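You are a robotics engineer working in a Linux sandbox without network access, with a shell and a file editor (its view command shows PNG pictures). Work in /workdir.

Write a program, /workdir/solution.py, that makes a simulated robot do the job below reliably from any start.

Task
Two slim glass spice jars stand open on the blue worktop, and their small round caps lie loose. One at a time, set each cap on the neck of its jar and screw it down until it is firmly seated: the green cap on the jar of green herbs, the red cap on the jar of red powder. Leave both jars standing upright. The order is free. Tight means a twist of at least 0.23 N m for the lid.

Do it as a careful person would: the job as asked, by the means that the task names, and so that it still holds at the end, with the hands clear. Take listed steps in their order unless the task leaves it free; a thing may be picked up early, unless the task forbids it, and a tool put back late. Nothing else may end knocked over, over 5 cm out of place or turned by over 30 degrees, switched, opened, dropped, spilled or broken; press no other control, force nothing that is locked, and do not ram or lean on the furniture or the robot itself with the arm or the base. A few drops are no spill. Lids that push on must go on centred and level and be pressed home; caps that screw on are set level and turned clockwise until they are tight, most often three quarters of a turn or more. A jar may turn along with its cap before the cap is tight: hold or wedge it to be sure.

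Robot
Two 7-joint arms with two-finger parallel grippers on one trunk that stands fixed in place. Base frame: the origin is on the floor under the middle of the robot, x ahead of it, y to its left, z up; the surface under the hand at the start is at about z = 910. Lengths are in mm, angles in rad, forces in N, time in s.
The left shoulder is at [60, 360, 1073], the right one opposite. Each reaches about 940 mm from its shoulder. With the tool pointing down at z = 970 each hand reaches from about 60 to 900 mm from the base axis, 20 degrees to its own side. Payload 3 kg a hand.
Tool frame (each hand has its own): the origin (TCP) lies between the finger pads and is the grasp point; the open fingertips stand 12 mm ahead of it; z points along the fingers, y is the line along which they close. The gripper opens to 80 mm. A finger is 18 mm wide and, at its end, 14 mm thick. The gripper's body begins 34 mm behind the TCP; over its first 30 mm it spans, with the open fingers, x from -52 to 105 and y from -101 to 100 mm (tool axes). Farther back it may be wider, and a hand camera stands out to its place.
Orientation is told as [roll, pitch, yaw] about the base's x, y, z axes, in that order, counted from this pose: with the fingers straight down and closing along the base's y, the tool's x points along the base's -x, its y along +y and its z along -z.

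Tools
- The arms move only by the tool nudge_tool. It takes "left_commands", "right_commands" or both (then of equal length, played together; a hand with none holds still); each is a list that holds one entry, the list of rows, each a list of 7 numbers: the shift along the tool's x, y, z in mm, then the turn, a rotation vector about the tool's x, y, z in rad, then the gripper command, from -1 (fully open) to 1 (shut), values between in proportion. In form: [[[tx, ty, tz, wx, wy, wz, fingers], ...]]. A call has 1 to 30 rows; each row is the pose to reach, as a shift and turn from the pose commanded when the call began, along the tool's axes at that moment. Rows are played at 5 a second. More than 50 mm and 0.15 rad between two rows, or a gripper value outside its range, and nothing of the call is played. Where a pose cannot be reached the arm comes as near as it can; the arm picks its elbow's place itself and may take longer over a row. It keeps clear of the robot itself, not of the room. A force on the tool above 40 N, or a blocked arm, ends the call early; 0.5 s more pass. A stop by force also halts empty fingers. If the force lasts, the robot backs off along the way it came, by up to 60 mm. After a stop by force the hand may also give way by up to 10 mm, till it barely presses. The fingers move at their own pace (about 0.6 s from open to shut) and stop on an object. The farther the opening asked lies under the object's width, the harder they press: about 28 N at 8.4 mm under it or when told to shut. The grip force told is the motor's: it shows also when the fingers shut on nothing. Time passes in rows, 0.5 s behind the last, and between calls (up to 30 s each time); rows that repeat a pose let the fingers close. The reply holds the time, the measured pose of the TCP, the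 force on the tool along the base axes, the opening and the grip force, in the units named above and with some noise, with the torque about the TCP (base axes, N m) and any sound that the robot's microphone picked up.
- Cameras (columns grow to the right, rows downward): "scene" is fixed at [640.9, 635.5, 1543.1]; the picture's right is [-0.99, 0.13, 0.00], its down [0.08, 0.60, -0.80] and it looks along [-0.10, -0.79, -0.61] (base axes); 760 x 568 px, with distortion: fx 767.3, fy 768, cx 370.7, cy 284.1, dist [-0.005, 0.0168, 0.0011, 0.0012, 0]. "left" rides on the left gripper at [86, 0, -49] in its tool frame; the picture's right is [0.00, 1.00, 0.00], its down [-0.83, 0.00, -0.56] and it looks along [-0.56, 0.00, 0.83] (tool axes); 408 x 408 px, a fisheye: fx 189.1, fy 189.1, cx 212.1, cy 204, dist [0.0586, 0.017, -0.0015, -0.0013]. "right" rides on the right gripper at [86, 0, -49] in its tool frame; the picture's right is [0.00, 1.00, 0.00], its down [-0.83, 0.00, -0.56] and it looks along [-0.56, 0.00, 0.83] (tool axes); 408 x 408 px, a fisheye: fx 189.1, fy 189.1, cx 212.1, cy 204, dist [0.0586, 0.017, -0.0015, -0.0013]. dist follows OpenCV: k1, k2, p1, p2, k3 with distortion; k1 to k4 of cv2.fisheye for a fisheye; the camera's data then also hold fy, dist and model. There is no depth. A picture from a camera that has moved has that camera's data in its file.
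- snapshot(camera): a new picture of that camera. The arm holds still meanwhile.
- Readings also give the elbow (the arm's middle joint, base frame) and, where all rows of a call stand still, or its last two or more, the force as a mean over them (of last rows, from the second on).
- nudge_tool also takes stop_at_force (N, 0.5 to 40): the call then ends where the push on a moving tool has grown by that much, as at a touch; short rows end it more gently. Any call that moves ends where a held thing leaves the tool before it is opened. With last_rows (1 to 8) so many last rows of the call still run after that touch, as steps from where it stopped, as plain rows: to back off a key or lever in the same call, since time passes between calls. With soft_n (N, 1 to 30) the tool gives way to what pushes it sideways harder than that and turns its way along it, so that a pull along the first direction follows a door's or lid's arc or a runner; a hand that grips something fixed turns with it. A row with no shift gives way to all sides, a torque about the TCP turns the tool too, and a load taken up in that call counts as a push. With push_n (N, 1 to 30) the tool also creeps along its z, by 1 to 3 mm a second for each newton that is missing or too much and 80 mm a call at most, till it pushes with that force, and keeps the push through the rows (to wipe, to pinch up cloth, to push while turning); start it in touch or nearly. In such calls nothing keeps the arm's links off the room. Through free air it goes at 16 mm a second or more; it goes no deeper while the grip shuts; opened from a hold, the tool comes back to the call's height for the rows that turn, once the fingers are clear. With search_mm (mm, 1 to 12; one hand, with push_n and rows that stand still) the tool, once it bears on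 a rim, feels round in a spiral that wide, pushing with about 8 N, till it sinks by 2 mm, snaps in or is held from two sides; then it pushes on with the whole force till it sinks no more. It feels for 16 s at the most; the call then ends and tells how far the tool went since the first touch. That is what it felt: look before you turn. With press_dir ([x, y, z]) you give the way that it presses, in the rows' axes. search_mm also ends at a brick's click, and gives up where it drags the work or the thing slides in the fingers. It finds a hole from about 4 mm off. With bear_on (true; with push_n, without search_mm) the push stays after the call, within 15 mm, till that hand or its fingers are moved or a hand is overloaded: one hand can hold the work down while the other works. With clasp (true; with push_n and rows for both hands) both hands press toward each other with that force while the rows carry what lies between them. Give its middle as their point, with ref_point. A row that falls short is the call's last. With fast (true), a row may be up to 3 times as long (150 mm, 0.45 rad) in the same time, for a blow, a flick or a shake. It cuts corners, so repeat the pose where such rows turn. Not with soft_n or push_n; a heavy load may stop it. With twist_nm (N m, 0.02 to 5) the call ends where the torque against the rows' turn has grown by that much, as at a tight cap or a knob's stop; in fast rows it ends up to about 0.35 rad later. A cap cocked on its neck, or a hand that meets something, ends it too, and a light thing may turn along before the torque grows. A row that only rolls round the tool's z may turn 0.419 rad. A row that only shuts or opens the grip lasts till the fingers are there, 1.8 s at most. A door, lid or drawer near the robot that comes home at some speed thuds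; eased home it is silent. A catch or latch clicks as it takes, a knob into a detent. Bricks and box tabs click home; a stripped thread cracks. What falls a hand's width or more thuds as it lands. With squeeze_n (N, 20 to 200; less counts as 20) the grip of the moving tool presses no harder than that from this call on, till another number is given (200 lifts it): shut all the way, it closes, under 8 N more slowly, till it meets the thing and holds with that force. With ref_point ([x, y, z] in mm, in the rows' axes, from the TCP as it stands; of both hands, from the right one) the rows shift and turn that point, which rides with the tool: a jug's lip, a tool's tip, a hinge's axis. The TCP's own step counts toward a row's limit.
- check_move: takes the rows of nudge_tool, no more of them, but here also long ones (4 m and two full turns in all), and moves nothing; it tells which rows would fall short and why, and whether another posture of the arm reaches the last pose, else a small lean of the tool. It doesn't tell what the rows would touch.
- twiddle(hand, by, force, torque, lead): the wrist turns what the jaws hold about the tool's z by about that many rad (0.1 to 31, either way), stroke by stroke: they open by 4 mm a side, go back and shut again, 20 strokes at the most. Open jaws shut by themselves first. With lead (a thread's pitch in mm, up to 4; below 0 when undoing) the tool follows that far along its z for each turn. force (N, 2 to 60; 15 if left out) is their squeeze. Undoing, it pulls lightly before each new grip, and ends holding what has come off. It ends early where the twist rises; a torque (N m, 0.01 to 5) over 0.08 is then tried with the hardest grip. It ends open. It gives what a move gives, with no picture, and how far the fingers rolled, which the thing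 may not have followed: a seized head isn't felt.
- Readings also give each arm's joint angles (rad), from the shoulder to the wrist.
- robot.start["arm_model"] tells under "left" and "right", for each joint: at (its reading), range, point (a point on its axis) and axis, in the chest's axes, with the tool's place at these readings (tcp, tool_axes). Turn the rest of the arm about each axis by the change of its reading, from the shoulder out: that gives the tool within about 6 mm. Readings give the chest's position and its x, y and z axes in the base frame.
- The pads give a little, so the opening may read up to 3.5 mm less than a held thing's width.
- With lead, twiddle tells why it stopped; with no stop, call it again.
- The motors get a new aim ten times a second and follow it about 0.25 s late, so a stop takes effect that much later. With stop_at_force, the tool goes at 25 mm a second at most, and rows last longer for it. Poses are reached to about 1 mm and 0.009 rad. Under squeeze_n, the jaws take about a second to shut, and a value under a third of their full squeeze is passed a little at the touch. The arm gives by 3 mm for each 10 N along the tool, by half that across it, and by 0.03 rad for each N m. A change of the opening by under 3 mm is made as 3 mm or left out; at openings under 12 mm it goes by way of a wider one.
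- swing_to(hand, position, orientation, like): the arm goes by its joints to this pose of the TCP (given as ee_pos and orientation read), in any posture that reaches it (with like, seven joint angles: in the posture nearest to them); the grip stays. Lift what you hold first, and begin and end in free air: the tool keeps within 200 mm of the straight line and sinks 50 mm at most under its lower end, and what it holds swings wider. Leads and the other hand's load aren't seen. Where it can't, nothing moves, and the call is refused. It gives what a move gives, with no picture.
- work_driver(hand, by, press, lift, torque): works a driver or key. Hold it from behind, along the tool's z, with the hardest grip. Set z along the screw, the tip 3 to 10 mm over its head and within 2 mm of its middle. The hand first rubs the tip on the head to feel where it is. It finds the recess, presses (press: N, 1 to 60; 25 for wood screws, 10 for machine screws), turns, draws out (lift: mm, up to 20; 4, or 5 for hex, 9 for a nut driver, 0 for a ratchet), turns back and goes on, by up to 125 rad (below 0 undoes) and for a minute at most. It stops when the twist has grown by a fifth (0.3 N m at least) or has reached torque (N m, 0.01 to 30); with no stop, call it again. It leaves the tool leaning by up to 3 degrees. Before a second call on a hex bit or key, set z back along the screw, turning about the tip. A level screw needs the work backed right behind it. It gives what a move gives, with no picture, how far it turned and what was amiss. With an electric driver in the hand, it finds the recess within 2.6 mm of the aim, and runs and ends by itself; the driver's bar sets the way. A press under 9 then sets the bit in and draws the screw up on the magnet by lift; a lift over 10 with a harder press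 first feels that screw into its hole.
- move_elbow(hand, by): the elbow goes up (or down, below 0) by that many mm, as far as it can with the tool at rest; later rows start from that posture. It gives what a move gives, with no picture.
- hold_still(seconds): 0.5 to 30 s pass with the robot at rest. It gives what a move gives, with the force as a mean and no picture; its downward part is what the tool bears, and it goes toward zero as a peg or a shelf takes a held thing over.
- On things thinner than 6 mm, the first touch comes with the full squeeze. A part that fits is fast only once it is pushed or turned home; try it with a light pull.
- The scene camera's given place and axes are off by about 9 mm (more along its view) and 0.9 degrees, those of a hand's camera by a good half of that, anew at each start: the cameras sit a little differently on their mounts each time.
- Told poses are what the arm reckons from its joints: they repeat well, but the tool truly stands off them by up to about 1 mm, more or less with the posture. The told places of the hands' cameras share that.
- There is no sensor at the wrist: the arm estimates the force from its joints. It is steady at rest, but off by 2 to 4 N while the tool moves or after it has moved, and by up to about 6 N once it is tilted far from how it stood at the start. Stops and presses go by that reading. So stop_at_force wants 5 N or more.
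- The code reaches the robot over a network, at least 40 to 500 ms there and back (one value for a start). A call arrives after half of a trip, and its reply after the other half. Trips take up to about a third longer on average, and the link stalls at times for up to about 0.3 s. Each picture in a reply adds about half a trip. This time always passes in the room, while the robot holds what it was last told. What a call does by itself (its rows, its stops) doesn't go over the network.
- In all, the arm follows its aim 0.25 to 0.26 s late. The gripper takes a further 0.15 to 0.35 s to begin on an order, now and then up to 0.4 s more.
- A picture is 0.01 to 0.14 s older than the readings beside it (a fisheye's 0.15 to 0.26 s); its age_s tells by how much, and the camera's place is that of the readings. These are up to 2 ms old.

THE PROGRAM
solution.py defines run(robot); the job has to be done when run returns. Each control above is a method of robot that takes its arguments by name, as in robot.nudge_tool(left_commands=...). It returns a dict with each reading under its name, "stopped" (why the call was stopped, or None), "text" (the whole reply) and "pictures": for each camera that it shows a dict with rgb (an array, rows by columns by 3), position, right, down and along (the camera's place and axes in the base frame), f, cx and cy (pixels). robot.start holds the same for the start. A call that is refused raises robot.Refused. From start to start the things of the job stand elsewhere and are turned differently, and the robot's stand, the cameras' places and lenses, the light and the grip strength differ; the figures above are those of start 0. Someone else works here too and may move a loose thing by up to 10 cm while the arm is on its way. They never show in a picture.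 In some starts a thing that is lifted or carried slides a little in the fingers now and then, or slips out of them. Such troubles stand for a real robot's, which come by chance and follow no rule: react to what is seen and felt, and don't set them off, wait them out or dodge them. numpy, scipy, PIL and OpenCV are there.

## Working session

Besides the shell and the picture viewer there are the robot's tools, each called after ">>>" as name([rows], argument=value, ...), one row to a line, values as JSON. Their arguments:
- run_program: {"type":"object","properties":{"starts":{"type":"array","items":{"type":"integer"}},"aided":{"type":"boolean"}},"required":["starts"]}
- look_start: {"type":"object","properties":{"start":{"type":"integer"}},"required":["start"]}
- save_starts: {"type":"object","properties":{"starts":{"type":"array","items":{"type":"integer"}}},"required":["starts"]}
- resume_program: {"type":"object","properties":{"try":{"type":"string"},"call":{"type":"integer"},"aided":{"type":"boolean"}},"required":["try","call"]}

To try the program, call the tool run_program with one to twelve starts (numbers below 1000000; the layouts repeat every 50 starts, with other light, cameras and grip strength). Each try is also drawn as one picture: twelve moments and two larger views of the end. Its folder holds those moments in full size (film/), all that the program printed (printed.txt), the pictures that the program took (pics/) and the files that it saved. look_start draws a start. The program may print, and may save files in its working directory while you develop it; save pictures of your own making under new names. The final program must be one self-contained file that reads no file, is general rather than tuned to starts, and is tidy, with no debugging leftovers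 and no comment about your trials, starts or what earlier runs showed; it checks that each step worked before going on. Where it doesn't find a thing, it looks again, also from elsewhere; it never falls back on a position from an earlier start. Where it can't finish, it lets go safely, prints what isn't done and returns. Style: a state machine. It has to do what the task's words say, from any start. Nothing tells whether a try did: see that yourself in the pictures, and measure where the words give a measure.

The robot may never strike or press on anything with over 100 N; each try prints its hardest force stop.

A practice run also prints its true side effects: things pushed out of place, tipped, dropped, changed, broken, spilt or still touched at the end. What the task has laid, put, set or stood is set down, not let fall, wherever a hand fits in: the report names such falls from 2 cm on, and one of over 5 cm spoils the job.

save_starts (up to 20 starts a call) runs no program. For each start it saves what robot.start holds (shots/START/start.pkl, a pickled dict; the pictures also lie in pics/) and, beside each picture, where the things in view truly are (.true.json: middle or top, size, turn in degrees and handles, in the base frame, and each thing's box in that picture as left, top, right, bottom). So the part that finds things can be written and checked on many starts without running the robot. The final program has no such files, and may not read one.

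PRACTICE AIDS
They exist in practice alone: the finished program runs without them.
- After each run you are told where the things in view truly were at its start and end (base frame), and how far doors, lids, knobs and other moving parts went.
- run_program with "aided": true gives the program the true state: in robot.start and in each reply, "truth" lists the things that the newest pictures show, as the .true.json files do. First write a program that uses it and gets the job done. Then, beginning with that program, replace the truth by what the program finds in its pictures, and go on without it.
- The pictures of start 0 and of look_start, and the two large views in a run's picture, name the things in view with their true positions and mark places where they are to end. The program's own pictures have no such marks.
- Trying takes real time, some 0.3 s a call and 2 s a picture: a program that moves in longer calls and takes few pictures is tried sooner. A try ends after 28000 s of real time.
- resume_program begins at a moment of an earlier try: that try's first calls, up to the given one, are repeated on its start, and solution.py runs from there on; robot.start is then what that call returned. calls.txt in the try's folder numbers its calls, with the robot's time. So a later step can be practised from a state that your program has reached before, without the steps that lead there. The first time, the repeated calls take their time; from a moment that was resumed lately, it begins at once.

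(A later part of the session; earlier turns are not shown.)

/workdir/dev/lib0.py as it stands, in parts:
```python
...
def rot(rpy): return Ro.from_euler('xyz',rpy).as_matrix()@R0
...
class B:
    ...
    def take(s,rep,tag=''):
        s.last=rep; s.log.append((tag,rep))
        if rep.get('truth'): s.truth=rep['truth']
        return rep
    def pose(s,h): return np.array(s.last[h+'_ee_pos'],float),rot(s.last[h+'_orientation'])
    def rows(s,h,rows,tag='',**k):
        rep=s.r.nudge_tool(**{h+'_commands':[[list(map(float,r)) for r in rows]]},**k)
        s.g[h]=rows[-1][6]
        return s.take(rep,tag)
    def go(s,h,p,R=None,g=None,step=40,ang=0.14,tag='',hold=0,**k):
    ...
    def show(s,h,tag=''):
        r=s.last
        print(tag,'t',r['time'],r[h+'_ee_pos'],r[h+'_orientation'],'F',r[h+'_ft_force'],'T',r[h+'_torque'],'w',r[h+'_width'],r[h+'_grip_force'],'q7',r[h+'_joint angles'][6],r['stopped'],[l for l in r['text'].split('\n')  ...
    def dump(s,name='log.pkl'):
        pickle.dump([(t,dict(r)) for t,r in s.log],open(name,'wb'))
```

```bash
cd /workdir; ls runs/003_start1 runs/003_start1/*/; cut -c1-420 runs/003_start1/printed.txt; cat runs/003_start1/calls.txt | cut -c1-200
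```

```text
runs/003_start1:
calls.txt
film
film.png
log.pkl
pics
printed.txt
solution.py

runs/003_start1/film/:
00_0s.png
01_0s.png
02_5s.png
03_5s.png
04_11s.png
05_11s.png
06_16s.png
07_16s.png
08_22s.png
09_22s.png
10_22s.png
11_22s.png

runs/003_start1/pics/:
000_left.json
000_left.png
000_right.json
000_right.png
000_scene.json
000_scene.png
[{'name': 'spice jar', 'centre': [561.0, 24.0, 960.0], 'size': [43.0, 43.0, 100.0], 'yaw': 161.0, 'tilt': 0, 'foot_top_z': [910.0, 1010.0]}, {'name': 'spice jar', 'centre': [669.0, -95.0, 960.0], 'size': [43.0, 43.0, 100.0], 'yaw': 107.0, 'tilt': 0, 'foot_top_z': [910.0, 1010.0]}, {'name': 'lid', 'centre': [468.0, 20.0, 919.0], 'size': [39.0, 39.0, 18.0], 'yaw': -90.0, 'tilt': 0, 'foot_top_z': [910.0, 928.0]}, {'name
time: 1.6
left_ee_pos: [602.7, 193.4, 1153.8]
left_orientation: [0.0, 0.0, 0.0]
left_ft_force: [0.2, -0.1, 0.2]
left_torque: [0.02, 0.05, 0.09]
left_width: 80.0
left_grip_force: 0.2
left_joint angles: [0.206, 0.017, 0.093, 1.833, -0.002, 1.292, 0.298]
left_elbow: [144.0, 335.0, 1387.1]
right_ee_pos: [467.8, -180.5, 1080.0]
right_orientation: [0.0, -0.002, -0.002]
right_ft_force: [-1.1, -0.7, 1.1]
right_torque: [0.14, -0.15, -0.1]
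right_width: 80.0
right_grip_force: 0.1
right_joint angles: [0.168, -0.323, 0.232, 2.384, 0.082, 1.072, 0.351]
right_elbow: [33.0, -345.1, 1398.1]
right joints allow a turn about the tool's z of: [2.443, -4.189]
chest position: [-0.1, -0.1, 1073.0]
chest axes: [[1.0, 0.0, 0.0001], [0.0, 1.0, 0.0], [-0.0001, 0.0, 1.0]]
dict_keys(['stopped', 'text', 'time', 'left_ee_pos', 'left_orientation', 'left_ft_force', 'left_torque', 'left_width', 'left_grip_force', 'left_joint angles', 'left_elbow', 'right_ee_pos', 'right_orientation', 'right_ft_force', 'right_torque', 'right_width', 'right_grip_force', 'right_joint angles', 'right_elbow', "right joints allow a turn about the tool's z of", 'chest position', 'chest axes', 'truth', 'pictures'])
 t 1.6 [467.8, -180.5, 1080.0] [0.0, -0.002, -0.002] F [-1.1, -0.7, 1.1] T [0.14, -0.15, -0.1] w 80.0 0.1 q7 0.351 None ["right joints allow a turn about the tool's z of: [2.443, -4.189]"]
 t 2.7 [467.7, -179.1, 969.9] [0.0, 0.002, 0.0] F [0.1, -0.5, 1.9] T [0.02, -0.1, 0.13] w 80.0 0.0 q7 0.375 None ["right joints allow a turn about the tool's z of: [1.745, -4.014]"]
 t 3.9 [468.5, -180.6, 925.7] [0.0, 0.0, 0.0] F [-0.2, -0.9, 1.7] T [0.13, -0.04, 0.02] w 80.0 0.1 q7 0.396 None ["right joints allow a turn about the tool's z of: [1.571, -4.014]"]
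grip t 5.3 [468.3, -180.6, 925.5] [0.0, 0.0, 0.0] F [-0.1, -1.2, 1.3] T [0.16, -0.05, 0.05] w 38.4 42.8 q7 0.396 None ["right joints allow a turn about the tool's z of: [1.571, -4.014]"]
 t 6.7 [467.7, -179.7, 1079.8] [0.0, 0.0, 0.0] F [-0.7, 1.0, -0.1] T [-0.04, -0.07, -0.04] w 38.4 43.0 q7 0.351 None ["right joints allow a turn about the tool's z of: [2.443, -4.189]"]
 t 9.9 [668.7, -94.2, 1060.3] [0.002, 0.0, 1.804] F [-1.3, -1.2, 2.1] T [0.22, -0.22, 0.13] w 38.4 42.7 q7 -1.332 None ["right joints allow a turn about the tool's z of: [3.491, -2.443]"]
 t 10.6 [669.4, -95.0, 1035.5] [0.0, 0.0, 1.801] F [0.6, -0.4, -0.5] T [0.11, 0.17, -0.04] w 38.4 43.2 q7 -1.326 None ["right joints allow a turn about the tool's z of: [3.491, -2.443]"]
touch t 13.0 [669.0, -95.7, 1013.6] [0.002, 0.0, 1.801] F [-0.2, -1.9, 2.0] T [0.21, 0.05, -0.04] w 38.4 43.5 q7 -1.323 stopped in row 9 (right hand): the force on the tool changed by as much as was asked; the commanded pose now lies on the row's line, as far along as the tool got ["right joints allow a turn about the tool's z of: [3.491, -2.443]", "stopped in row 9 (right hand): the force on the tool changed by as m
[{'name': 'spice jar', 'centre': [561.0, 24.0, 960.0], 'size': [43.0, 43.0, 100.0], 'yaw': 161.0, 'tilt': 0, 'foot_top_z': [910.0, 1010.0]}, {'name': 'spice jar', 'centre': [669.0, -96.0, 960.0], 'size': [43.0, 43.0, 100.0], 'yaw': 107.0, 'tilt': 0, 'foot_top_z': [910.0, 1010.0]}, {'name': 'lid', 'centre': [669.0, -96.0, 1008.0], 'size': [39.0, 39.0, 18.0], 'yaw': 13.0, 'tilt': 0, 'foot_top_z': [998.0, 1017.0]}, {'na
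turn t 14.6 [669.8, -95.5, 1013.1] [0.0, 0.0, 1.047] F [-1.3, -0.3, 8.5] T [-0.04, 0.14, 0.09] w 38.4 43.0 q7 -0.597 None ["right joints allow a turn about the tool's z of: [2.793, -3.491]"]
[{'name': 'spice jar', 'centre': [670.0, -96.0, 960.0], 'size': [43.0, 43.0, 100.0], 'yaw': 102.0, 'tilt': 0, 'foot_top_z': [910.0, 1010.0]}, {'name': 'lid', 'centre': [670.0, -96.0, 1007.0], 'size': [39.0, 39.0, 18.0], 'yaw': -30.0, 'tilt': 0, 'foot_top_z': [998.0, 1016.0]}]
turn t 16.1 [670.0, -95.7, 1012.6] [0.0, -0.002, 0.295] F [-3.6, -2.1, 10.8] T [0.06, 0.18, -0.03] w 38.4 42.7 q7 0.127 None ["right joints allow a turn about the tool's z of: [2.094, -4.189]"]
[{'name': 'spice jar', 'centre': [670.0, -96.0, 960.0], 'size': [43.0, 43.0, 100.0], 'yaw': 102.0, 'tilt': 0, 'foot_top_z': [910.0, 1010.0]}, {'name': 'lid', 'centre': [670.0, -96.0, 1007.0], 'size': [39.0, 39.0, 18.0], 'yaw': -73.0, 'tilt': 0, 'foot_top_z': [998.0, 1016.0]}]
turn t 18.1 [670.0, -95.9, 1012.2] [0.0, -0.003, -0.454] F [-3.0, 1.7, 8.3] T [-0.23, 0.11, 0.04] w 38.4 43.2 q7 0.85 None ["right joints allow a turn about the tool's z of: [1.222, -4.712]"]
[{'name': 'spice jar', 'centre': [670.0, -96.0, 960.0], 'size': [43.0, 43.0, 100.0], 'yaw': 101.0, 'tilt': 0, 'foot_top_z': [910.0, 1010.0]}, {'name': 'lid', 'centre': [670.0, -96.0, 1006.0], 'size': [39.0, 39.0, 18.0], 'yaw': -116.0, 'tilt': 0, 'foot_top_z': [997.0, 1015.0]}]
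turn t 19.7 [670.2, -95.8, 1011.8] [0.002, -0.003, -1.206] F [-1.5, -1.7, 11.3] T [-0.15, 0.41, -0.13] w 38.4 42.6 q7 1.576 None ["right joints allow a turn about the tool's z of: [0.524, -5.76]"]
[{'name': 'spice jar', 'centre': [670.0, -95.0, 960.0], 'size': [43.0, 43.0, 100.0], 'yaw': 100.0, 'tilt': 0, 'foot_top_z': [910.0, 1010.0]}, {'name': 'lid', 'centre': [670.0, -95.0, 1006.0], 'size': [39.0, 39.0, 18.0], 'yaw': -159.0, 'tilt': 0, 'foot_top_z': [997.0, 1015.0]}]
turn t 21.7 [669.7, -95.9, 1011.4] [0.005, 0.002, -1.956] F [-0.5, -1.9, 10.5] T [0.0, 0.13, 0.07] w 38.4 43.3 q7 2.096 None ["right joints allow a turn about the tool's z of: [0.175, -6.109]"]
[{'name': 'spice jar', 'centre': [670.0, -95.0, 960.0], 'size': [43.0, 43.0, 100.0], 'yaw': 99.0, 'tilt': 0, 'foot_top_z': [910.0, 1010.0]}, {'name': 'lid', 'centre': [670.0, -95.0, 1005.0], 'size': [39.0, 39.0, 18.0], 'yaw': 158.0, 'tilt': 0, 'foot_top_z': [996.0, 1014.0]}]
1 1.6 s nudge_tool
2 2.7 s nudge_tool
3 3.9 s nudge_tool
4 5.3 s nudge_tool
5 6.7 s nudge_tool
6 9.9 s nudge_tool
7 10.6 s nudge_tool
8 13.0 s nudge_tool
9 14.6 s nudge_tool
10 16.1 s nudge_tool
11 18.1 s nudge_tool
12 19.7 s nudge_tool
13 21.7 s nudge_tool
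```

View /workdir/runs/003_start1/film.png

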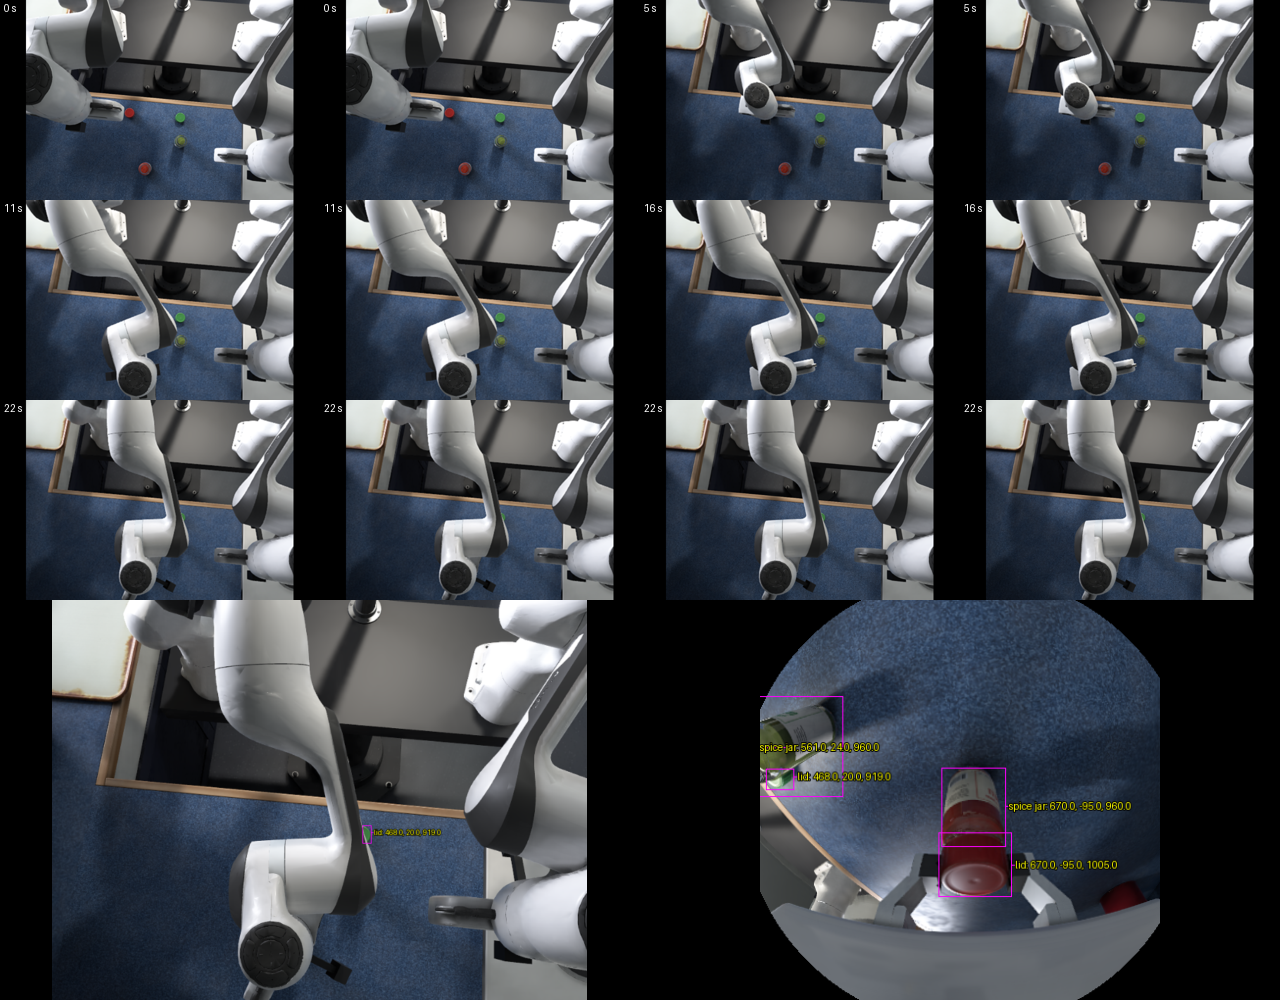

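```bash
cd /workdir; cat >> dev/lib0.py <<'E'
    def th(s,xy):
        return [(t['name'][:3],t['centre'],t['yaw'],t['tilt']) for t in s.truth if t['name'] in('lid','spice jar') and np.hypot(*(np.array(t['centre'][:2])-xy))<40]
    def brief(s,h,tag,xy):
        r=s.last
        print(tag,'t',r['time'],r[h+'_ee_pos'],r[h+'_orientation'],'F',r[h+'_ft_force'],'T',r[h+'_torque'],'w',r[h+'_width'],r[h+'_grip_force'],'q7',r[h+'_joint angles'][6],s.th(xy),(r['stopped'] or '')[:90],[l for l in r['text'].split('\n') if not l.startswith(('left','right','chest','time','stopped'))])
E
cat > dev/e2.py <<'E'
def run(robot):
    b=B(robot); h='right'
    jar=np.array([669,-95.])
    try:
        b.rows(h,[[0,0,0,0,0,0,-0.4]]); b.brief(h,'open',jar)
        p,R=b.pose(h)
        for k in range(3):
            b.take(robot.hold_still(seconds=1.0)); b.brief(h,'still',jar)
        b.rows(h,[[0,0,0,0,0,-0.4*k,-0.4] for k in range(1,10)]); b.brief(h,'back',jar)
        for k in range(3):
            b.take(robot.hold_still(seconds=1.0)); b.brief(h,'still',jar)
        b.rows(h,[[0,0,0,0,0,0,1]]); b.brief(h,'shut',jar)
        for i in range(14):
            b.rows(h,[[0,0,0,0,0,0.08*k,1] for k in range(1,4)],push_n=20); b.brief(h,'turn',jar)
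            b.take(robot.hold_still(seconds=1.0)); b.brief(h,'   still',jar)
    finally:
        b.dump()
E
cat dev/lib0.py dev/e2.py > solution.py
```

```text
(no output)
```

>>> resume_program(try="003_start1", call=13, aided=true)

```text
start 1: the program ran to its end; ended at 75 s after 37 calls; force stops 0; side effects: spice/cap is still touched; picture: runs/004_start1/film.png
truly, at the start (base frame, mm): spice jar middle [561.0, 24.0, 960.0], turned 161.0 degrees; spice jar middle [669.0, -95.0, 960.0], turned 107.0 degrees; lid middle [468.0, 20.0, 919.0], turned -90.0 degrees; lid middle [468.0, -180.0, 919.0], turned -90.0 degrees; cooker oven dial middle [448.0, 342.0, 857.0], turned to 0.0 degrees (shut 0.0, open 260.0); cooker-side drawer middle [606.0, 80.0, 771.0], slid to 0.0 (shut 0.0, open 380.0); cooker front right knob middle [448.0, 473.0, 857.0], turned to 180.0 degrees (shut 180.0, open 0.0)
truly, at the end (base frame, mm): spice jar middle [561.0, 24.0, 960.0], turned 161.0 degrees; spice jar middle [672.0, -96.0, 960.0], turned -50.0 degrees; lid middle [672.0, -96.0, 1005.0], turned -34.0 degrees; lid middle [468.0, 20.0, 919.0], turned -90.0 degrees; cooker oven dial middle [448.0, 342.0, 857.0], turned to 0.0 degrees (shut 0.0, open 260.0); cooker front right knob middle [448.0, 473.0, 857.0], turned to 180.0 degrees (shut 180.0, open 0.0)
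truly, parts that move: cooker oven dial turns from 0 (shut) to 260 (open) degrees: 0 at the start, 0 to 0 on the way, 0 at the end; cooker-side drawer slides from 0 (shut) to 380 (open) mm: 0 at the start, 0 to 0 on the way, 0 at the end; cooker front right knob turns from 180 (shut) to 0 (open) degrees: 180 at the start, 180 to 180 on the way, 180 at the end; corner drawer slides from 0 (shut) to 380 (open) mm: 0 at the start, 0 to 0 on the way, 0 at the end
512] F [-0.2, -0.7, 20.9] T [-0.02, 0.02, 0.1] w 38.4 43.3 q7 0.752 [('spi', [672.0, -95.0, 960.0], 18.0, 0), ('lid', [671.0, -95.0, 1005.0], 34.0, 0)]  []
   still t 61.6 [671.4, -95.4, 1005.1] [0.01, -0.009, -0.515] F [-0.4, -0.4, 21.5] T [-0.02, 0.07, 0.01] w 38.4 43.1 q7 0.754 [('spi', [672.0, -95.0, 960.0], 18.0, 0), ('lid', [671.0, -95.0, 1005.0], 34.0, 0)]  []
turn t 62.7 [671.6, -95.8, 1005.1] [0.009, -0.009, -0.75] F [2.0, -0.5, 17.8] T [-0.26, -0.05, 0.0] w 38.4 43.0 q7 0.983 [('spi', [672.0, -96.0, 960.0], 4.0, 0), ('lid', [672.0, -96.0, 1005.0], 21.0, 0)]  []
   still t 64.3 [671.5, -95.7, 1005.1] [0.01, -0.009, -0.752] F [1.5, -0.3, 18.6] T [-0.26, -0.01, -0.08] w 38.4 43.0 q7 0.984 [('spi', [672.0, -96.0, 960.0], 4.0, 0), ('lid', [672.0, -96.0, 1005.0], 20.0, 0)]  []
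turn t 65.5 [671.3, -95.7, 1005.1] [0.01, -0.007, -0.99] F [-0.3, -1.4, 19.7] T [0.03, -0.03, -0.09] w 38.4 43.2 q7 1.21 [('spi', [671.0, -95.0, 960.0], -9.0, 0), ('lid', [671.0, -95.0, 1005.0], 7.0, 0)]  []
   still t 67.1 [671.3, -95.7, 1005.1] [0.01, -0.007, -0.991] F [-0.3, -1.2, 20.0] T [0.04, -0.01, -0.17] w 38.4 42.7 q7 1.213 [('spi', [671.0, -95.0, 960.0], -10.0, 0), ('lid', [671.0, -95.0, 1005.0], 7.0, 0)]  []
turn t 68.2 [671.6, -95.7, 1005.1] [0.014, -0.005, -1.23] F [0.6, -2.1, 20.5] T [-0.14, 0.02, -0.07] w 38.4 43.2 q7 1.44 [('spi', [672.0, -95.0, 960.0], -23.0, 0), ('lid', [672.0, -96.0, 1005.0], -7.0, 0)]  []
   still t 69.8 [671.5, -95.6, 1005.1] [0.015, -0.005, -1.234] F [0.6, -1.8, 20.3] T [-0.12, 0.03, -0.17] w 38.4 43.0 q7 1.443 [('spi', [672.0, -95.0, 960.0], -23.0, 0), ('lid', [672.0, -95.0, 1005.0], -7.0, 0)]  []
turn t 71.0 [671.9, -96.6, 1004.8] [0.011, -0.001, -1.47] F [-1.5, -1.6, 19.0] T [-0.25, -0.01, 0.11] w 38.4 42.6 q7 1.665 [('spi', [672.0, -96.0, 960.0], -36.0, 0), ('lid', [672.0, -96.0, 1005.0], -21.0, 0)]  []
   still t 72.6 [671.8, -96.5, 1004.8] [0.01, -0.002, -1.473] F [-1.3, -0.8, 18.8] T [-0.12, -0.07, 0.0] w 38.4 42.5 q7 1.669 [('spi', [672.0, -96.0, 960.0], -37.0, 0), ('lid', [672.0, -96.0, 1005.0], -21.0, 0)]  []
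turn t 73.7 [671.9, -96.3, 1004.8] [0.011, -0.002, -1.708] F [-0.8, -2.4, 19.3] T [-0.17, -0.16, -0.01] w 38.4 43.3 q7 1.892 [('spi', [672.0, -96.0, 960.0], -50.0, 0), ('lid', [672.0, -96.0, 1005.0], -34.0, 0)]  []
   still t 75.3 [671.8, -96.2, 1004.8] [0.011, 0.0, -1.71] F [-1.0, -2.7, 19.5] T [-0.15, -0.18, -0.09] w 38.4 42.8 q7 1.894 [('spi', [672.0, -96.0, 960.0], -50.0, 0), ('lid', [672.0, -96.0, 1005.0], -34.0, 0)]  []
```

```bash
cd /workdir; d=$(ls -d runs/* | tail -1); echo $d; cat $d/printed.txt
```

```text
runs/004_start1
open t 23.3 [670.0, -95.9, 1011.3] [0.002, 0.003, -1.955] F [-0.2, -0.1, -0.8] T [-0.03, 0.03, 0.04] w 56.3 0.1 q7 2.091 [('spi', [670.0, -95.0, 960.0], 99.0, 0), ('lid', [670.0, -95.0, 1005.0], 158.0, 0)]  []
still t 24.9 [670.0, -95.9, 1011.3] [0.002, 0.003, -1.955] F [-0.2, -0.1, -0.7] T [-0.02, 0.03, 0.03] w 56.3 0.1 q7 2.091 [('spi', [670.0, -95.0, 960.0], 99.0, 0), ('lid', [670.0, -95.0, 1005.0], 158.0, 0)]  []
still t 26.4 [670.0, -95.9, 1011.4] [0.002, 0.003, -1.955] F [-0.2, -0.2, -0.8] T [-0.01, 0.03, 0.03] w 56.3 0.1 q7 2.091 [('spi', [670.0, -95.0, 960.0], 99.0, 0), ('lid', [670.0, -95.0, 1005.0], 158.0, 0)]  []
still t 28.0 [670.0, -95.9, 1011.3] [0.002, 0.003, -1.955] F [-0.2, -0.2, -0.7] T [0.0, 0.03, 0.03] w 56.3 0.0 q7 2.091 [('spi', [670.0, -95.0, 960.0], 99.0, 0), ('lid', [670.0, -95.0, 1005.0], 158.0, 0)]  []
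back t 30.4 [669.5, -95.9, 1005.4] [-0.002, 0.002, 1.658] F [-1.1, -0.7, -0.7] T [-0.01, -0.2, 0.01] w 56.3 0.0 q7 -1.328 [('spi', [670.0, -95.0, 960.0], 99.0, 0), ('lid', [670.0, -95.0, 1005.0], 158.0, 0)]  []
still t 32.0 [669.4, -95.7, 1005.4] [-0.002, 0.002, 1.648] F [-0.7, -0.9, -1.1] T [0.06, -0.12, 0.04] w 56.3 0.0 q7 -1.318 [('spi', [670.0, -95.0, 960.0], 99.0, 0), ('lid', [670.0, -95.0, 1005.0], 158.0, 0)]  []
still t 33.6 [669.4, -95.7, 1005.4] [-0.002, 0.002, 1.648] F [-0.6, -1.0, -1.0] T [0.07, -0.11, 0.04] w 56.3 0.0 q7 -1.318 [('spi', [670.0, -95.0, 960.0], 99.0, 0), ('lid', [670.0, -95.0, 1005.0], 158.0, 0)]  []
still t 35.1 [669.4, -95.7, 1005.4] [-0.002, 0.002, 1.648] F [-0.7, -0.9, -0.9] T [0.05, -0.12, 0.05] w 56.3 0.0 q7 -1.318 [('spi', [670.0, -95.0, 960.0], 99.0, 0), ('lid', [670.0, -95.0, 1005.0], 158.0, 0)]  []
shut t 36.8 [669.5, -95.7, 1005.5] [-0.004, 0.002, 1.648] F [-0.7, -0.7, -0.7] T [0.04, -0.15, 0.06] w 38.4 42.5 q7 -1.318 [('spi', [670.0, -95.0, 960.0], 99.0, 1), ('lid', [669.0, -95.0, 1005.0], 158.0, 1)]  []
turn t 38.0 [670.3, -95.8, 1005.4] [0.0, 0.0, 1.407] F [-2.0, -1.0, 19.0] T [-0.07, 0.39, -0.09] w 38.4 43.5 q7 -1.089 [('spi', [670.0, -96.0, 960.0], 97.0, 0), ('lid', [670.0, -96.0, 1005.0], 144.0, 0)]  []
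   still t 39.6 [670.4, -95.7, 1005.5] [0.0, -0.002, 1.407] F [-1.7, -1.1, 18.8] T [-0.04, 0.39, -0.11] w 38.4 43.4 q7 -1.089 [('spi', [670.0, -96.0, 960.0], 97.0, 0), ('lid', [670.0, -96.0, 1005.0], 144.0, 0)]  []
turn t 40.7 [670.4, -95.6, 1005.3] [0.0, -0.003, 1.171] F [-1.9, -3.0, 21.1] T [0.11, 0.4, 0.0] w 38.4 43.0 q7 -0.862 [('spi', [670.0, -96.0, 960.0], 97.0, 0), ('lid', [670.0, -95.0, 1005.0], 131.0, 0)]  []
   still t 42.3 [670.5, -95.6, 1005.3] [0.0, -0.005, 1.169] F [-1.7, -2.7, 20.9] T [0.12, 0.37, -0.03] w 38.4 43.1 q7 -0.862 [('spi', [670.0, -95.0, 960.0], 97.0, 0), ('lid', [670.0, -95.0, 1005.0], 131.0, 0)]  []
turn t 43.5 [670.5, -95.3, 1005.2] [-0.002, -0.004, 0.929] F [-2.5, -1.4, 21.7] T [-0.01, 0.4, 0.06] w 38.4 43.3 q7 -0.628 [('spi', [670.0, -95.0, 960.0], 96.0, 0), ('lid', [670.0, -95.0, 1005.0], 117.0, 0)]  []
   still t 45.1 [670.4, -95.4, 1005.2] [-0.002, -0.005, 0.927] F [-2.3, -1.4, 21.5] T [-0.03, 0.36, 0.01] w 38.4 43.1 q7 -0.627 [('spi', [671.0, -95.0, 960.0], 96.0, 0), ('lid', [670.0, -95.0, 1005.0], 117.0, 0)]  []
turn t 46.2 [670.0, -95.9, 1005.1] [0.002, -0.007, 0.693] F [-2.6, -3.3, 20.8] T [0.3, 0.34, 0.08] w 38.4 43.1 q7 -0.403 [('spi', [670.0, -96.0, 960.0], 87.0, 0), ('lid', [670.0, -96.0, 1005.0], 103.0, 0)]  []
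   still t 47.8 [670.1, -95.9, 1005.1] [0.002, -0.007, 0.689] F [-2.3, -3.1, 20.9] T [0.31, 0.33, 0.0] w 38.4 43.0 q7 -0.401 [('spi', [670.0, -96.0, 960.0], 87.0, 0), ('lid', [670.0, -95.0, 1005.0], 103.0, 0)]  []
turn t 49.0 [669.8, -94.7, 1004.9] [0.003, -0.009, 0.452] F [-2.0, 0.2, 17.8] T [0.18, 0.29, 0.03] w 38.4 42.7 q7 -0.171 [('spi', [670.0, -94.0, 960.0], 73.0, 0), ('lid', [670.0, -94.0, 1005.0], 89.0, 0)]  []
   still t 50.6 [669.7, -94.8, 1004.9] [0.005, -0.01, 0.448] F [-2.0, 0.5, 18.6] T [0.14, 0.3, -0.08] w 38.4 42.8 q7 -0.169 [('spi', [670.0, -95.0, 960.0], 73.0, 0), ('lid', [670.0, -95.0, 1005.0], 89.0, 0)]  []
turn t 51.7 [670.4, -93.9, 1004.8] [0.005, -0.007, 0.211] F [-3.2, 0.2, 19.5] T [0.15, -0.04, 0.1] w 38.4 43.2 q7 0.061 [('spi', [670.0, -94.0, 960.0], 59.0, 0), ('lid', [670.0, -94.0, 1005.0], 76.0, 0)]  []
   still t 53.3 [670.5, -93.9, 1004.8] [0.005, -0.007, 0.209] F [-2.8, 0.2, 19.2] T [0.17, -0.04, 0.03] w 38.4 43.5 q7 0.063 [('spi', [670.0, -94.0, 960.0], 59.0, 0), ('lid', [670.0, -94.0, 1005.0], 76.0, 0)]  []
turn t 54.5 [670.7, -94.0, 1004.8] [0.007, -0.01, -0.026] F [-0.1, 0.7, 21.7] T [0.22, 0.13, 0.1] w 38.4 43.1 q7 0.29 [('spi', [671.0, -94.0, 960.0], 46.0, 0), ('lid', [671.0, -94.0, 1005.0], 62.0, 0)]  []
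   still t 56.1 [670.7, -94.1, 1004.8] [0.007, -0.01, -0.03] F [-0.3, 0.8, 22.1] T [0.21, 0.12, 0.02] w 38.4 42.7 q7 0.293 [('spi', [671.0, -94.0, 960.0], 46.0, 0), ('lid', [671.0, -94.0, 1005.0], 62.0, 0)]  []
turn t 57.2 [670.8, -95.3, 1004.9] [0.009, -0.01, -0.269] F [-1.2, -1.8, 20.8] T [-0.06, -0.06, 0.17] w 38.4 43.3 q7 0.52 [('spi', [671.0, -95.0, 960.0], 32.0, 0), ('lid', [671.0, -95.0, 1005.0], 48.0, 0)]  []
   still t 58.8 [670.8, -95.2, 1004.9] [0.011, -0.01, -0.274] F [-1.0, -1.6, 20.4] T [-0.07, -0.06, 0.02] w 38.4 42.7 q7 0.525 [('spi', [671.0, -95.0, 960.0], 32.0, 0), ('lid', [671.0, -95.0, 1005.0], 48.0, 0)]  []
turn t 60.0 [671.4, -95.4, 1005.1] [0.01, -0.009, -0.512] F [-0.2, -0.7, 20.9] T [-0.02, 0.02, 0.1] w 38.4 43.3 q7 0.752 [('spi', [672.0, -95.0, 960.0], 18.0, 0), ('lid', [671.0, -95.0, 1005.0], 34.0, 0)]  []
   still t 61.6 [671.4, -95.4, 1005.1] [0.01, -0.009, -0.515] F [-0.4, -0.4, 21.5] T [-0.02, 0.07, 0.01] w 38.4 43.1 q7 0.754 [('spi', [672.0, -95.0, 960.0], 18.0, 0), ('lid', [671.0, -95.0, 1005.0], 34.0, 0)]  []
turn t 62.7 [671.6, -95.8, 1005.1] [0.009, -0.009, -0.75] F [2.0, -0.5, 17.8] T [-0.26, -0.05, 0.0] w 38.4 43.0 q7 0.983 [('spi', [672.0, -96.0, 960.0], 4.0, 0), ('lid', [672.0, -96.0, 1005.0], 21.0, 0)]  []
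   still t 64.3 [671.5, -95.7, 1005.1] [0.01, -0.009, -0.752] F [1.5, -0.3, 18.6] T [-0.26, -0.01, -0.08] w 38.4 43.0 q7 0.984 [('spi', [672.0, -96.0, 960.0], 4.0, 0), ('lid', [672.0, -96.0, 1005.0], 20.0, 0)]  []
turn t 65.5 [671.3, -95.7, 1005.1] [0.01, -0.007, -0.99] F [-0.3, -1.4, 19.7] T [0.03, -0.03, -0.09] w 38.4 43.2 q7 1.21 [('spi', [671.0, -95.0, 960.0], -9.0, 0), ('lid', [671.0, -95.0, 1005.0], 7.0, 0)]  []
   still t 67.1 [671.3, -95.7, 1005.1] [0.01, -0.007, -0.991] F [-0.3, -1.2, 20.0] T [0.04, -0.01, -0.17] w 38.4 42.7 q7 1.213 [('spi', [671.0, -95.0, 960.0], -10.0, 0), ('lid', [671.0, -95.0, 1005.0], 7.0, 0)]  []
turn t 68.2 [671.6, -95.7, 1005.1] [0.014, -0.005, -1.23] F [0.6, -2.1, 20.5] T [-0.14, 0.02, -0.07] w 38.4 43.2 q7 1.44 [('spi', [672.0, -95.0, 960.0], -23.0, 0), ('lid', [672.0, -96.0, 1005.0], -7.0, 0)]  []
   still t 69.8 [671.5, -95.6, 1005.1] [0.015, -0.005, -1.234] F [0.6, -1.8, 20.3] T [-0.12, 0.03, -0.17] w 38.4 43.0 q7 1.443 [('spi', [672.0, -95.0, 960.0], -23.0, 0), ('lid', [672.0, -95.0, 1005.0], -7.0, 0)]  []
turn t 71.0 [671.9, -96.6, 1004.8] [0.011, -0.001, -1.47] F [-1.5, -1.6, 19.0] T [-0.25, -0.01, 0.11] w 38.4 42.6 q7 1.665 [('spi', [672.0, -96.0, 960.0], -36.0, 0), ('lid', [672.0, -96.0, 1005.0], -21.0, 0)]  []
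   still t 72.6 [671.8, -96.5, 1004.8] [0.01, -0.002, -1.473] F [-1.3, -0.8, 18.8] T [-0.12, -0.07, 0.0] w 38.4 42.5 q7 1.669 [('spi', [672.0, -96.0, 960.0], -37.0, 0), ('lid', [672.0, -96.0, 1005.0], -21.0, 0)]  []
turn t 73.7 [671.9, -96.3, 1004.8] [0.011, -0.002, -1.708] F [-0.8, -2.4, 19.3] T [-0.17, -0.16, -0.01] w 38.4 43.3 q7 1.892 [('spi', [672.0, -96.0, 960.0], -50.0, 0), ('lid', [672.0, -96.0, 1005.0], -34.0, 0)]  []
   still t 75.3 [671.8, -96.2, 1004.8] [0.011, 0.0, -1.71] F [-1.0, -2.7, 19.5] T [-0.15, -0.18, -0.09] w 38.4 42.8 q7 1.894 [('spi', [672.0, -96.0, 960.0], -50.0, 0), ('lid', [672.0, -96.0, 1005.0], -34.0, 0)]  []
```

```bash
cd /workdir; cat > dev/e3.py <<'E'
def run(robot):
    b=B(robot); h='left'
    try:
        c=robot.start['pictures']['scene']
        P=c['position']+480*c['along']+105*c['down']
        z=c['down']/np.linalg.norm(c['down'])
        for k,a in enumerate([0,np.pi/2,-np.pi/2]):
            y0=-c['along']; y0=y0-z*(y0@z); y0/=np.linalg.norm(y0)
            R=np.column_stack([np.cross(y0,z),y0,z])@Ro.from_rotvec([0,0,a]).as_matrix()
            p0,Rc=b.pose(h)
            r=robot.check_move(left_commands=[[[*(Rc.T@(P-p0)),*Ro.from_matrix(Rc.T@R).as_rotvec(),-1]]])
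            print('check',{k:v for k,v in r.items() if k not in('pictures','truth')})
            if k==2: b.go(h,P,R@Ro.from_rotvec([0,0,np.pi/2]).as_matrix())
            b.go(h,P,R); b.show(h)
            r=b.take(robot.snapshot(camera='scene'),'snap'); print(r.keys())
        r=robot.check_move(right_commands=[[[0,100*k,0,0,0,0,-1] for k in range(1,7)]]); print(r['text'])
        r=robot.check_move(right_commands=[[[-60*k,0,0,0,0,0,-1] for k in range(1,7)]]); print(r['text'])
        r=robot.check_move(right_commands=[[[0,0,0,0,0,1.0*k,-1] for k in range(1,5)]]); print(r['text'])
        r=robot.check_move(right_commands=[[[0,0,100*k,0,0,0,-1] for k in range(1,5)]]); print(r['text'])
    finally:
        b.dump()
E
cat dev/lib0.py dev/e3.py > solution.py
```

```text
(no output)
```

>>> run_program(starts=[0], aided=true)

```text
start 0: the program crashed; ended at 2 s after 3 calls; force stops 0; side effects: none; picture: runs/005_start0/film.png
truly, at the start (base frame, mm): spice jar middle [798.0, 105.0, 960.0], turned -117.0 degrees; spice jar middle [765.0, 32.0, 960.0], turned 79.0 degrees; lid middle [570.0, -41.0, 919.0], turned -90.0 degrees; lid middle [570.0, 159.0, 919.0], turned -90.0 degrees; cooker oven dial middle [498.0, 342.0, 857.0], turned to 0.0 degrees (shut 0.0, open 260.0); red canister lid middle [1000.0, -361.0, 1065.0], turned -90.0 degrees; corner drawer middle [655.0, -285.0, 770.0], slid to 0.0 (shut 0.0, open 380.0); cooker front right knob middle [498.0, 473.0, 857.0], turned to 180.0 degrees (shut 180.0, open 0.0); red canister middle [1000.0, -361.0, 990.0], turned -90.0 degrees
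truly, at the end (base frame, mm): spice jar middle [798.0, 105.0, 960.0], turned -117.0 degrees; spice jar middle [765.0, 32.0, 960.0], turned 79.0 degrees; lid middle [570.0, 159.0, 919.0], turned -90.0 degrees; lid middle [570.0, -41.0, 919.0], turned -90.0 degrees; cooker oven dial middle [498.0, 342.0, 857.0], turned to 0.0 degrees (shut 0.0, open 260.0); cooker front right knob middle [498.0, 473.0, 857.0], turned to 180.0 degrees (shut 180.0, open 0.0); red canister lid middle [1000.0, -361.0, 1065.0], turned -90.0 degrees; corner drawer middle [655.0, -285.0, 770.0], slid to 0.0 (shut 0.0, open 380.0); cooker back right knob middle [498.0, 604.0, 857.0], turned to 180.0 degrees (shut 180.0, open 0.0); red canister middle [1000.0, -361.0, 990.0], turned -90.0 degrees
truly, parts that move: cooker oven dial turns from 0 (shut) to 260 (open) degrees: 0 at the start, 0 to 0 on the way, 0 at the end; corner drawer slides from 0 (shut) to 380 (open) mm: 0 at the start, 0 to 0 on the way, 0 at the end; cooker front right knob turns from 180 (shut) to 0 (open) degrees: 180 at the start, 180 to 180 on the way, 180 at the end; cooker back right knob turns from 180 (shut) to 0 (open) degrees: 180 at the start, 180 to 180 on the way, 180 at the end
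check {'stopped': None, 'text': 'every row is in reach', 'every row is in reach': ''}
 t 1.9 [600.3, 319.9, 1168.4] [0.649, 0.002, -0.124] F [-0.3, -2.1, -0.9] T [0.05, -0.01, -0.21] w 80.1 0.0 q7 0.318 None ["left joints allow a turn about the tool's z of: [3.84, -1.745]"]
dict_keys(['stopped', 'text', 'taken', 'truth', 'pictures'])
Traceback (most recent call last):
  File "solution.py", line 49, in run
    p0,Rc=b.pose(h)
          ~~~~~~^^^
  File "solution.py", line 14, in pose
    def pose(s,h): return np.array(s.last[h+'_ee_pos'],float),rot(s.last[h+'_orientation'])
                                   ~~~~~~^^^^^^^^^^^^^
KeyError: 'left_ee_pos'
```

```bash
cd /workdir; python3 - <<'E'
s=open('dev/lib0.py').read()
s=s.replace("s.last=rep; s.log.append((tag,rep))","s.log.append((tag,rep))\n        if 'left_ee_pos' in rep: s.last=rep")
open('dev/lib0.py','w').write(s)
E
cat dev/lib0.py dev/e3.py > solution.py
```

```text
(no output)
```

>>> run_program(starts=[0], aided=true)

```text
start 0: the program ran to its end; ended at 14 s after 14 calls; force stops 0; side effects: none; picture: runs/006_start0/film.png
truly, at the start (base frame, mm): spice jar middle [798.0, 105.0, 960.0], turned -117.0 degrees; spice jar middle [765.0, 32.0, 960.0], turned 79.0 degrees; lid middle [570.0, -41.0, 919.0], turned -90.0 degrees; lid middle [570.0, 159.0, 919.0], turned -90.0 degrees; cooker oven dial middle [498.0, 342.0, 857.0], turned to 0.0 degrees (shut 0.0, open 260.0); red canister lid middle [1000.0, -361.0, 1065.0], turned -90.0 degrees; corner drawer middle [655.0, -285.0, 770.0], slid to 0.0 (shut 0.0, open 380.0); cooker front right knob middle [498.0, 473.0, 857.0], turned to 180.0 degrees (shut 180.0, open 0.0); red canister middle [1000.0, -361.0, 990.0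], turned -90.0 degrees
truly, at the end (base frame, mm): spice jar middle [798.0, 105.0, 960.0], turned -117.0 degrees; spice jar middle [765.0, 32.0, 960.0], turned 79.0 degrees; lid middle [570.0, 159.0, 919.0], turned -90.0 degrees; lid middle [570.0, -41.0, 919.0], turned -90.0 degrees; cooker oven dial middle [498.0, 342.0, 857.0], turned to 0.0 degrees (shut 0.0, open 260.0); cooker front right knob middle [498.0, 473.0, 857.0], turned to 180.0 degrees (shut 180.0, open 0.0); red canister lid middle [1000.0, -361.0, 1065.0], turned -90.0 degrees; corner drawer middle [655.0, -285.0, 770.0], slid to 0.0 (shut 0.0, open 380.0); cooker back right knob middle [498.0, 604.0, 857.0], turned to 180.0 degrees (shut 180.0, open 0.0); red canister middle [1000.0, -361.0, 990.0], turned -90.0 degrees
truly, parts that move: cooker oven dial turns from 0 (shut) to 260 (open) degrees: 0 at the start, 0 to 0 on the way, 0 at the end; corner drawer slides from 0 (shut) to 380 (open) mm: 0 at the start, 0 to 0 on the way, 0 at the end; cooker front right knob turns from 180 (shut) to 0 (open) degrees: 180 at the start, 180 to 180 on the way, 180 at the end; cooker back right knob turns from 180 (shut) to 0 (open) degrees: 180 at the start, 180 to 180 on the way, 180 at the end
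check {'stopped': None, 'text': 'every row is in reach', 'every row is in reach': ''}
 t 1.9 [600.3, 319.9, 1168.4] [0.649, 0.002, -0.124] F [-0.3, -2.1, -0.9] T [0.05, -0.01, -0.21] w 80.1 0.0 q7 0.318 None ["left joints allow a turn about the tool's z of: [3.84, -1.745]"]
dict_keys(['stopped', 'text', 'taken', 'truth', 'pictures'])
check {'stopped': None, 'text': 'every row is in reach', 'every row is in reach': ''}
 t 5.8 [600.0, 320.3, 1168.9] [0.0, 0.655, -1.707] F [0.3, -1.7, -0.9] T [0.06, -0.21, -0.25] w 80.1 0.0 q7 -1.26 None ["left joints allow a turn about the tool's z of: [2.269, -3.316]"]
dict_keys(['stopped', 'text', 'taken', 'truth', 'pictures'])
check {'stopped': None, 'text': 'left hand would fall short: row 1 (row 1: joint 7 at its end (1 is at the shoulder); short by 0.0 mm and 0.367 rad; another posture of the arm reaches the last pose)', 'left hand would fall short': 'row 1 (row 1: joint 7 at its end (1 is at the shoulder); short by 0.0 mm and 0.367 rad; another posture of the arm reaches the last pose)'}
 t 12.8 [600.3, 319.9, 1168.2] [0.004, -0.651, 1.436] F [-0.8, -1.3, -0.1] T [0.0, -0.16, -0.3] w 80.1 0.1 q7 1.881 None ["left joints allow a turn about the tool's z of: [5.411, -0.175]"]
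dict_keys(['stopped', 'text', 'taken', 'truth', 'pictures'])
right hand would fall short: row 3, 4, 5, 6 (row 3: the arm is stretched; short by 84.0 mm and 0.0 rad; no clear posture reaches the last pose from here)
right hand would fall short: row 2, 3, 4, 5, 6 (row 2: the arm is stretched; short by 19.0 mm and 0.0 rad; no clear posture reaches the last pose from here)
right hand would fall short: row 3, 4 (row 3: joint 7 at its end (1 is at the shoulder); short by 0.0 mm and 0.628 rad; another posture of the arm reaches the last pose)
every row is in reach
```

```bash
cd /workdir; cat > dev/geo.py <<'E'
import pickle,cv2,numpy as np,sys
sys.path.insert(0,'dev')
from lib0 import *
L=pickle.load(open('runs/006_start0/log.pkl','rb'))
outs=[]
for i,(t,r) in enumerate(L):
    if t!='snap': continue
    pr=L[i-1][1]; c=r['pictures']['scene']
    p=np.array(pr['left_ee_pos']);R=rot(pr['left_orientation'])
    k=len(outs)
    if k==2: break
    u=np.arange(-130,130,0.333); v=np.arange(-290,30,0.333)
    U,V=np.meshgrid(u,v)
    ax=0 if k==0 else 1
    P=p+U[...,None]*R[:,ax]+V[...,None]*R[:,2]-c['position']
    X,Y,Z=P@c['right'],P@c['down'],P@c['along']
    im=cv2.remap(c['rgb'][:,:,::-1].copy(),(c['cx']+c['f']*X/Z).astype('f4'),(c['cy']+c['fy']*Y/Z).astype('f4'),cv2.INTER_CUBIC)
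    im=(255*(im/255.)**0.6).astype('u1')
    for g in range(-120,130,20):
        x=int((g+130)/.333); cv2.line(im,(x,0),(x,im.shape[0]),(0,255,255) if g else (0,0,255),1); cv2.putText(im,str(g),(x,12),0,.4,(0,0,255))
    for g in range(-280,30,20):
        x=int((g+290)/.333); cv2.line(im,(0,x),(im.shape[1],x),(0,255,255) if g else (0,0,255),1); cv2.putText(im,str(g),(0,x),0,.4,(0,0,255))
    outs.append(im)
cv2.imwrite('dev/z.png',np.hstack(outs))
E
python3 dev/geo.py
```

```text
(no output)
```

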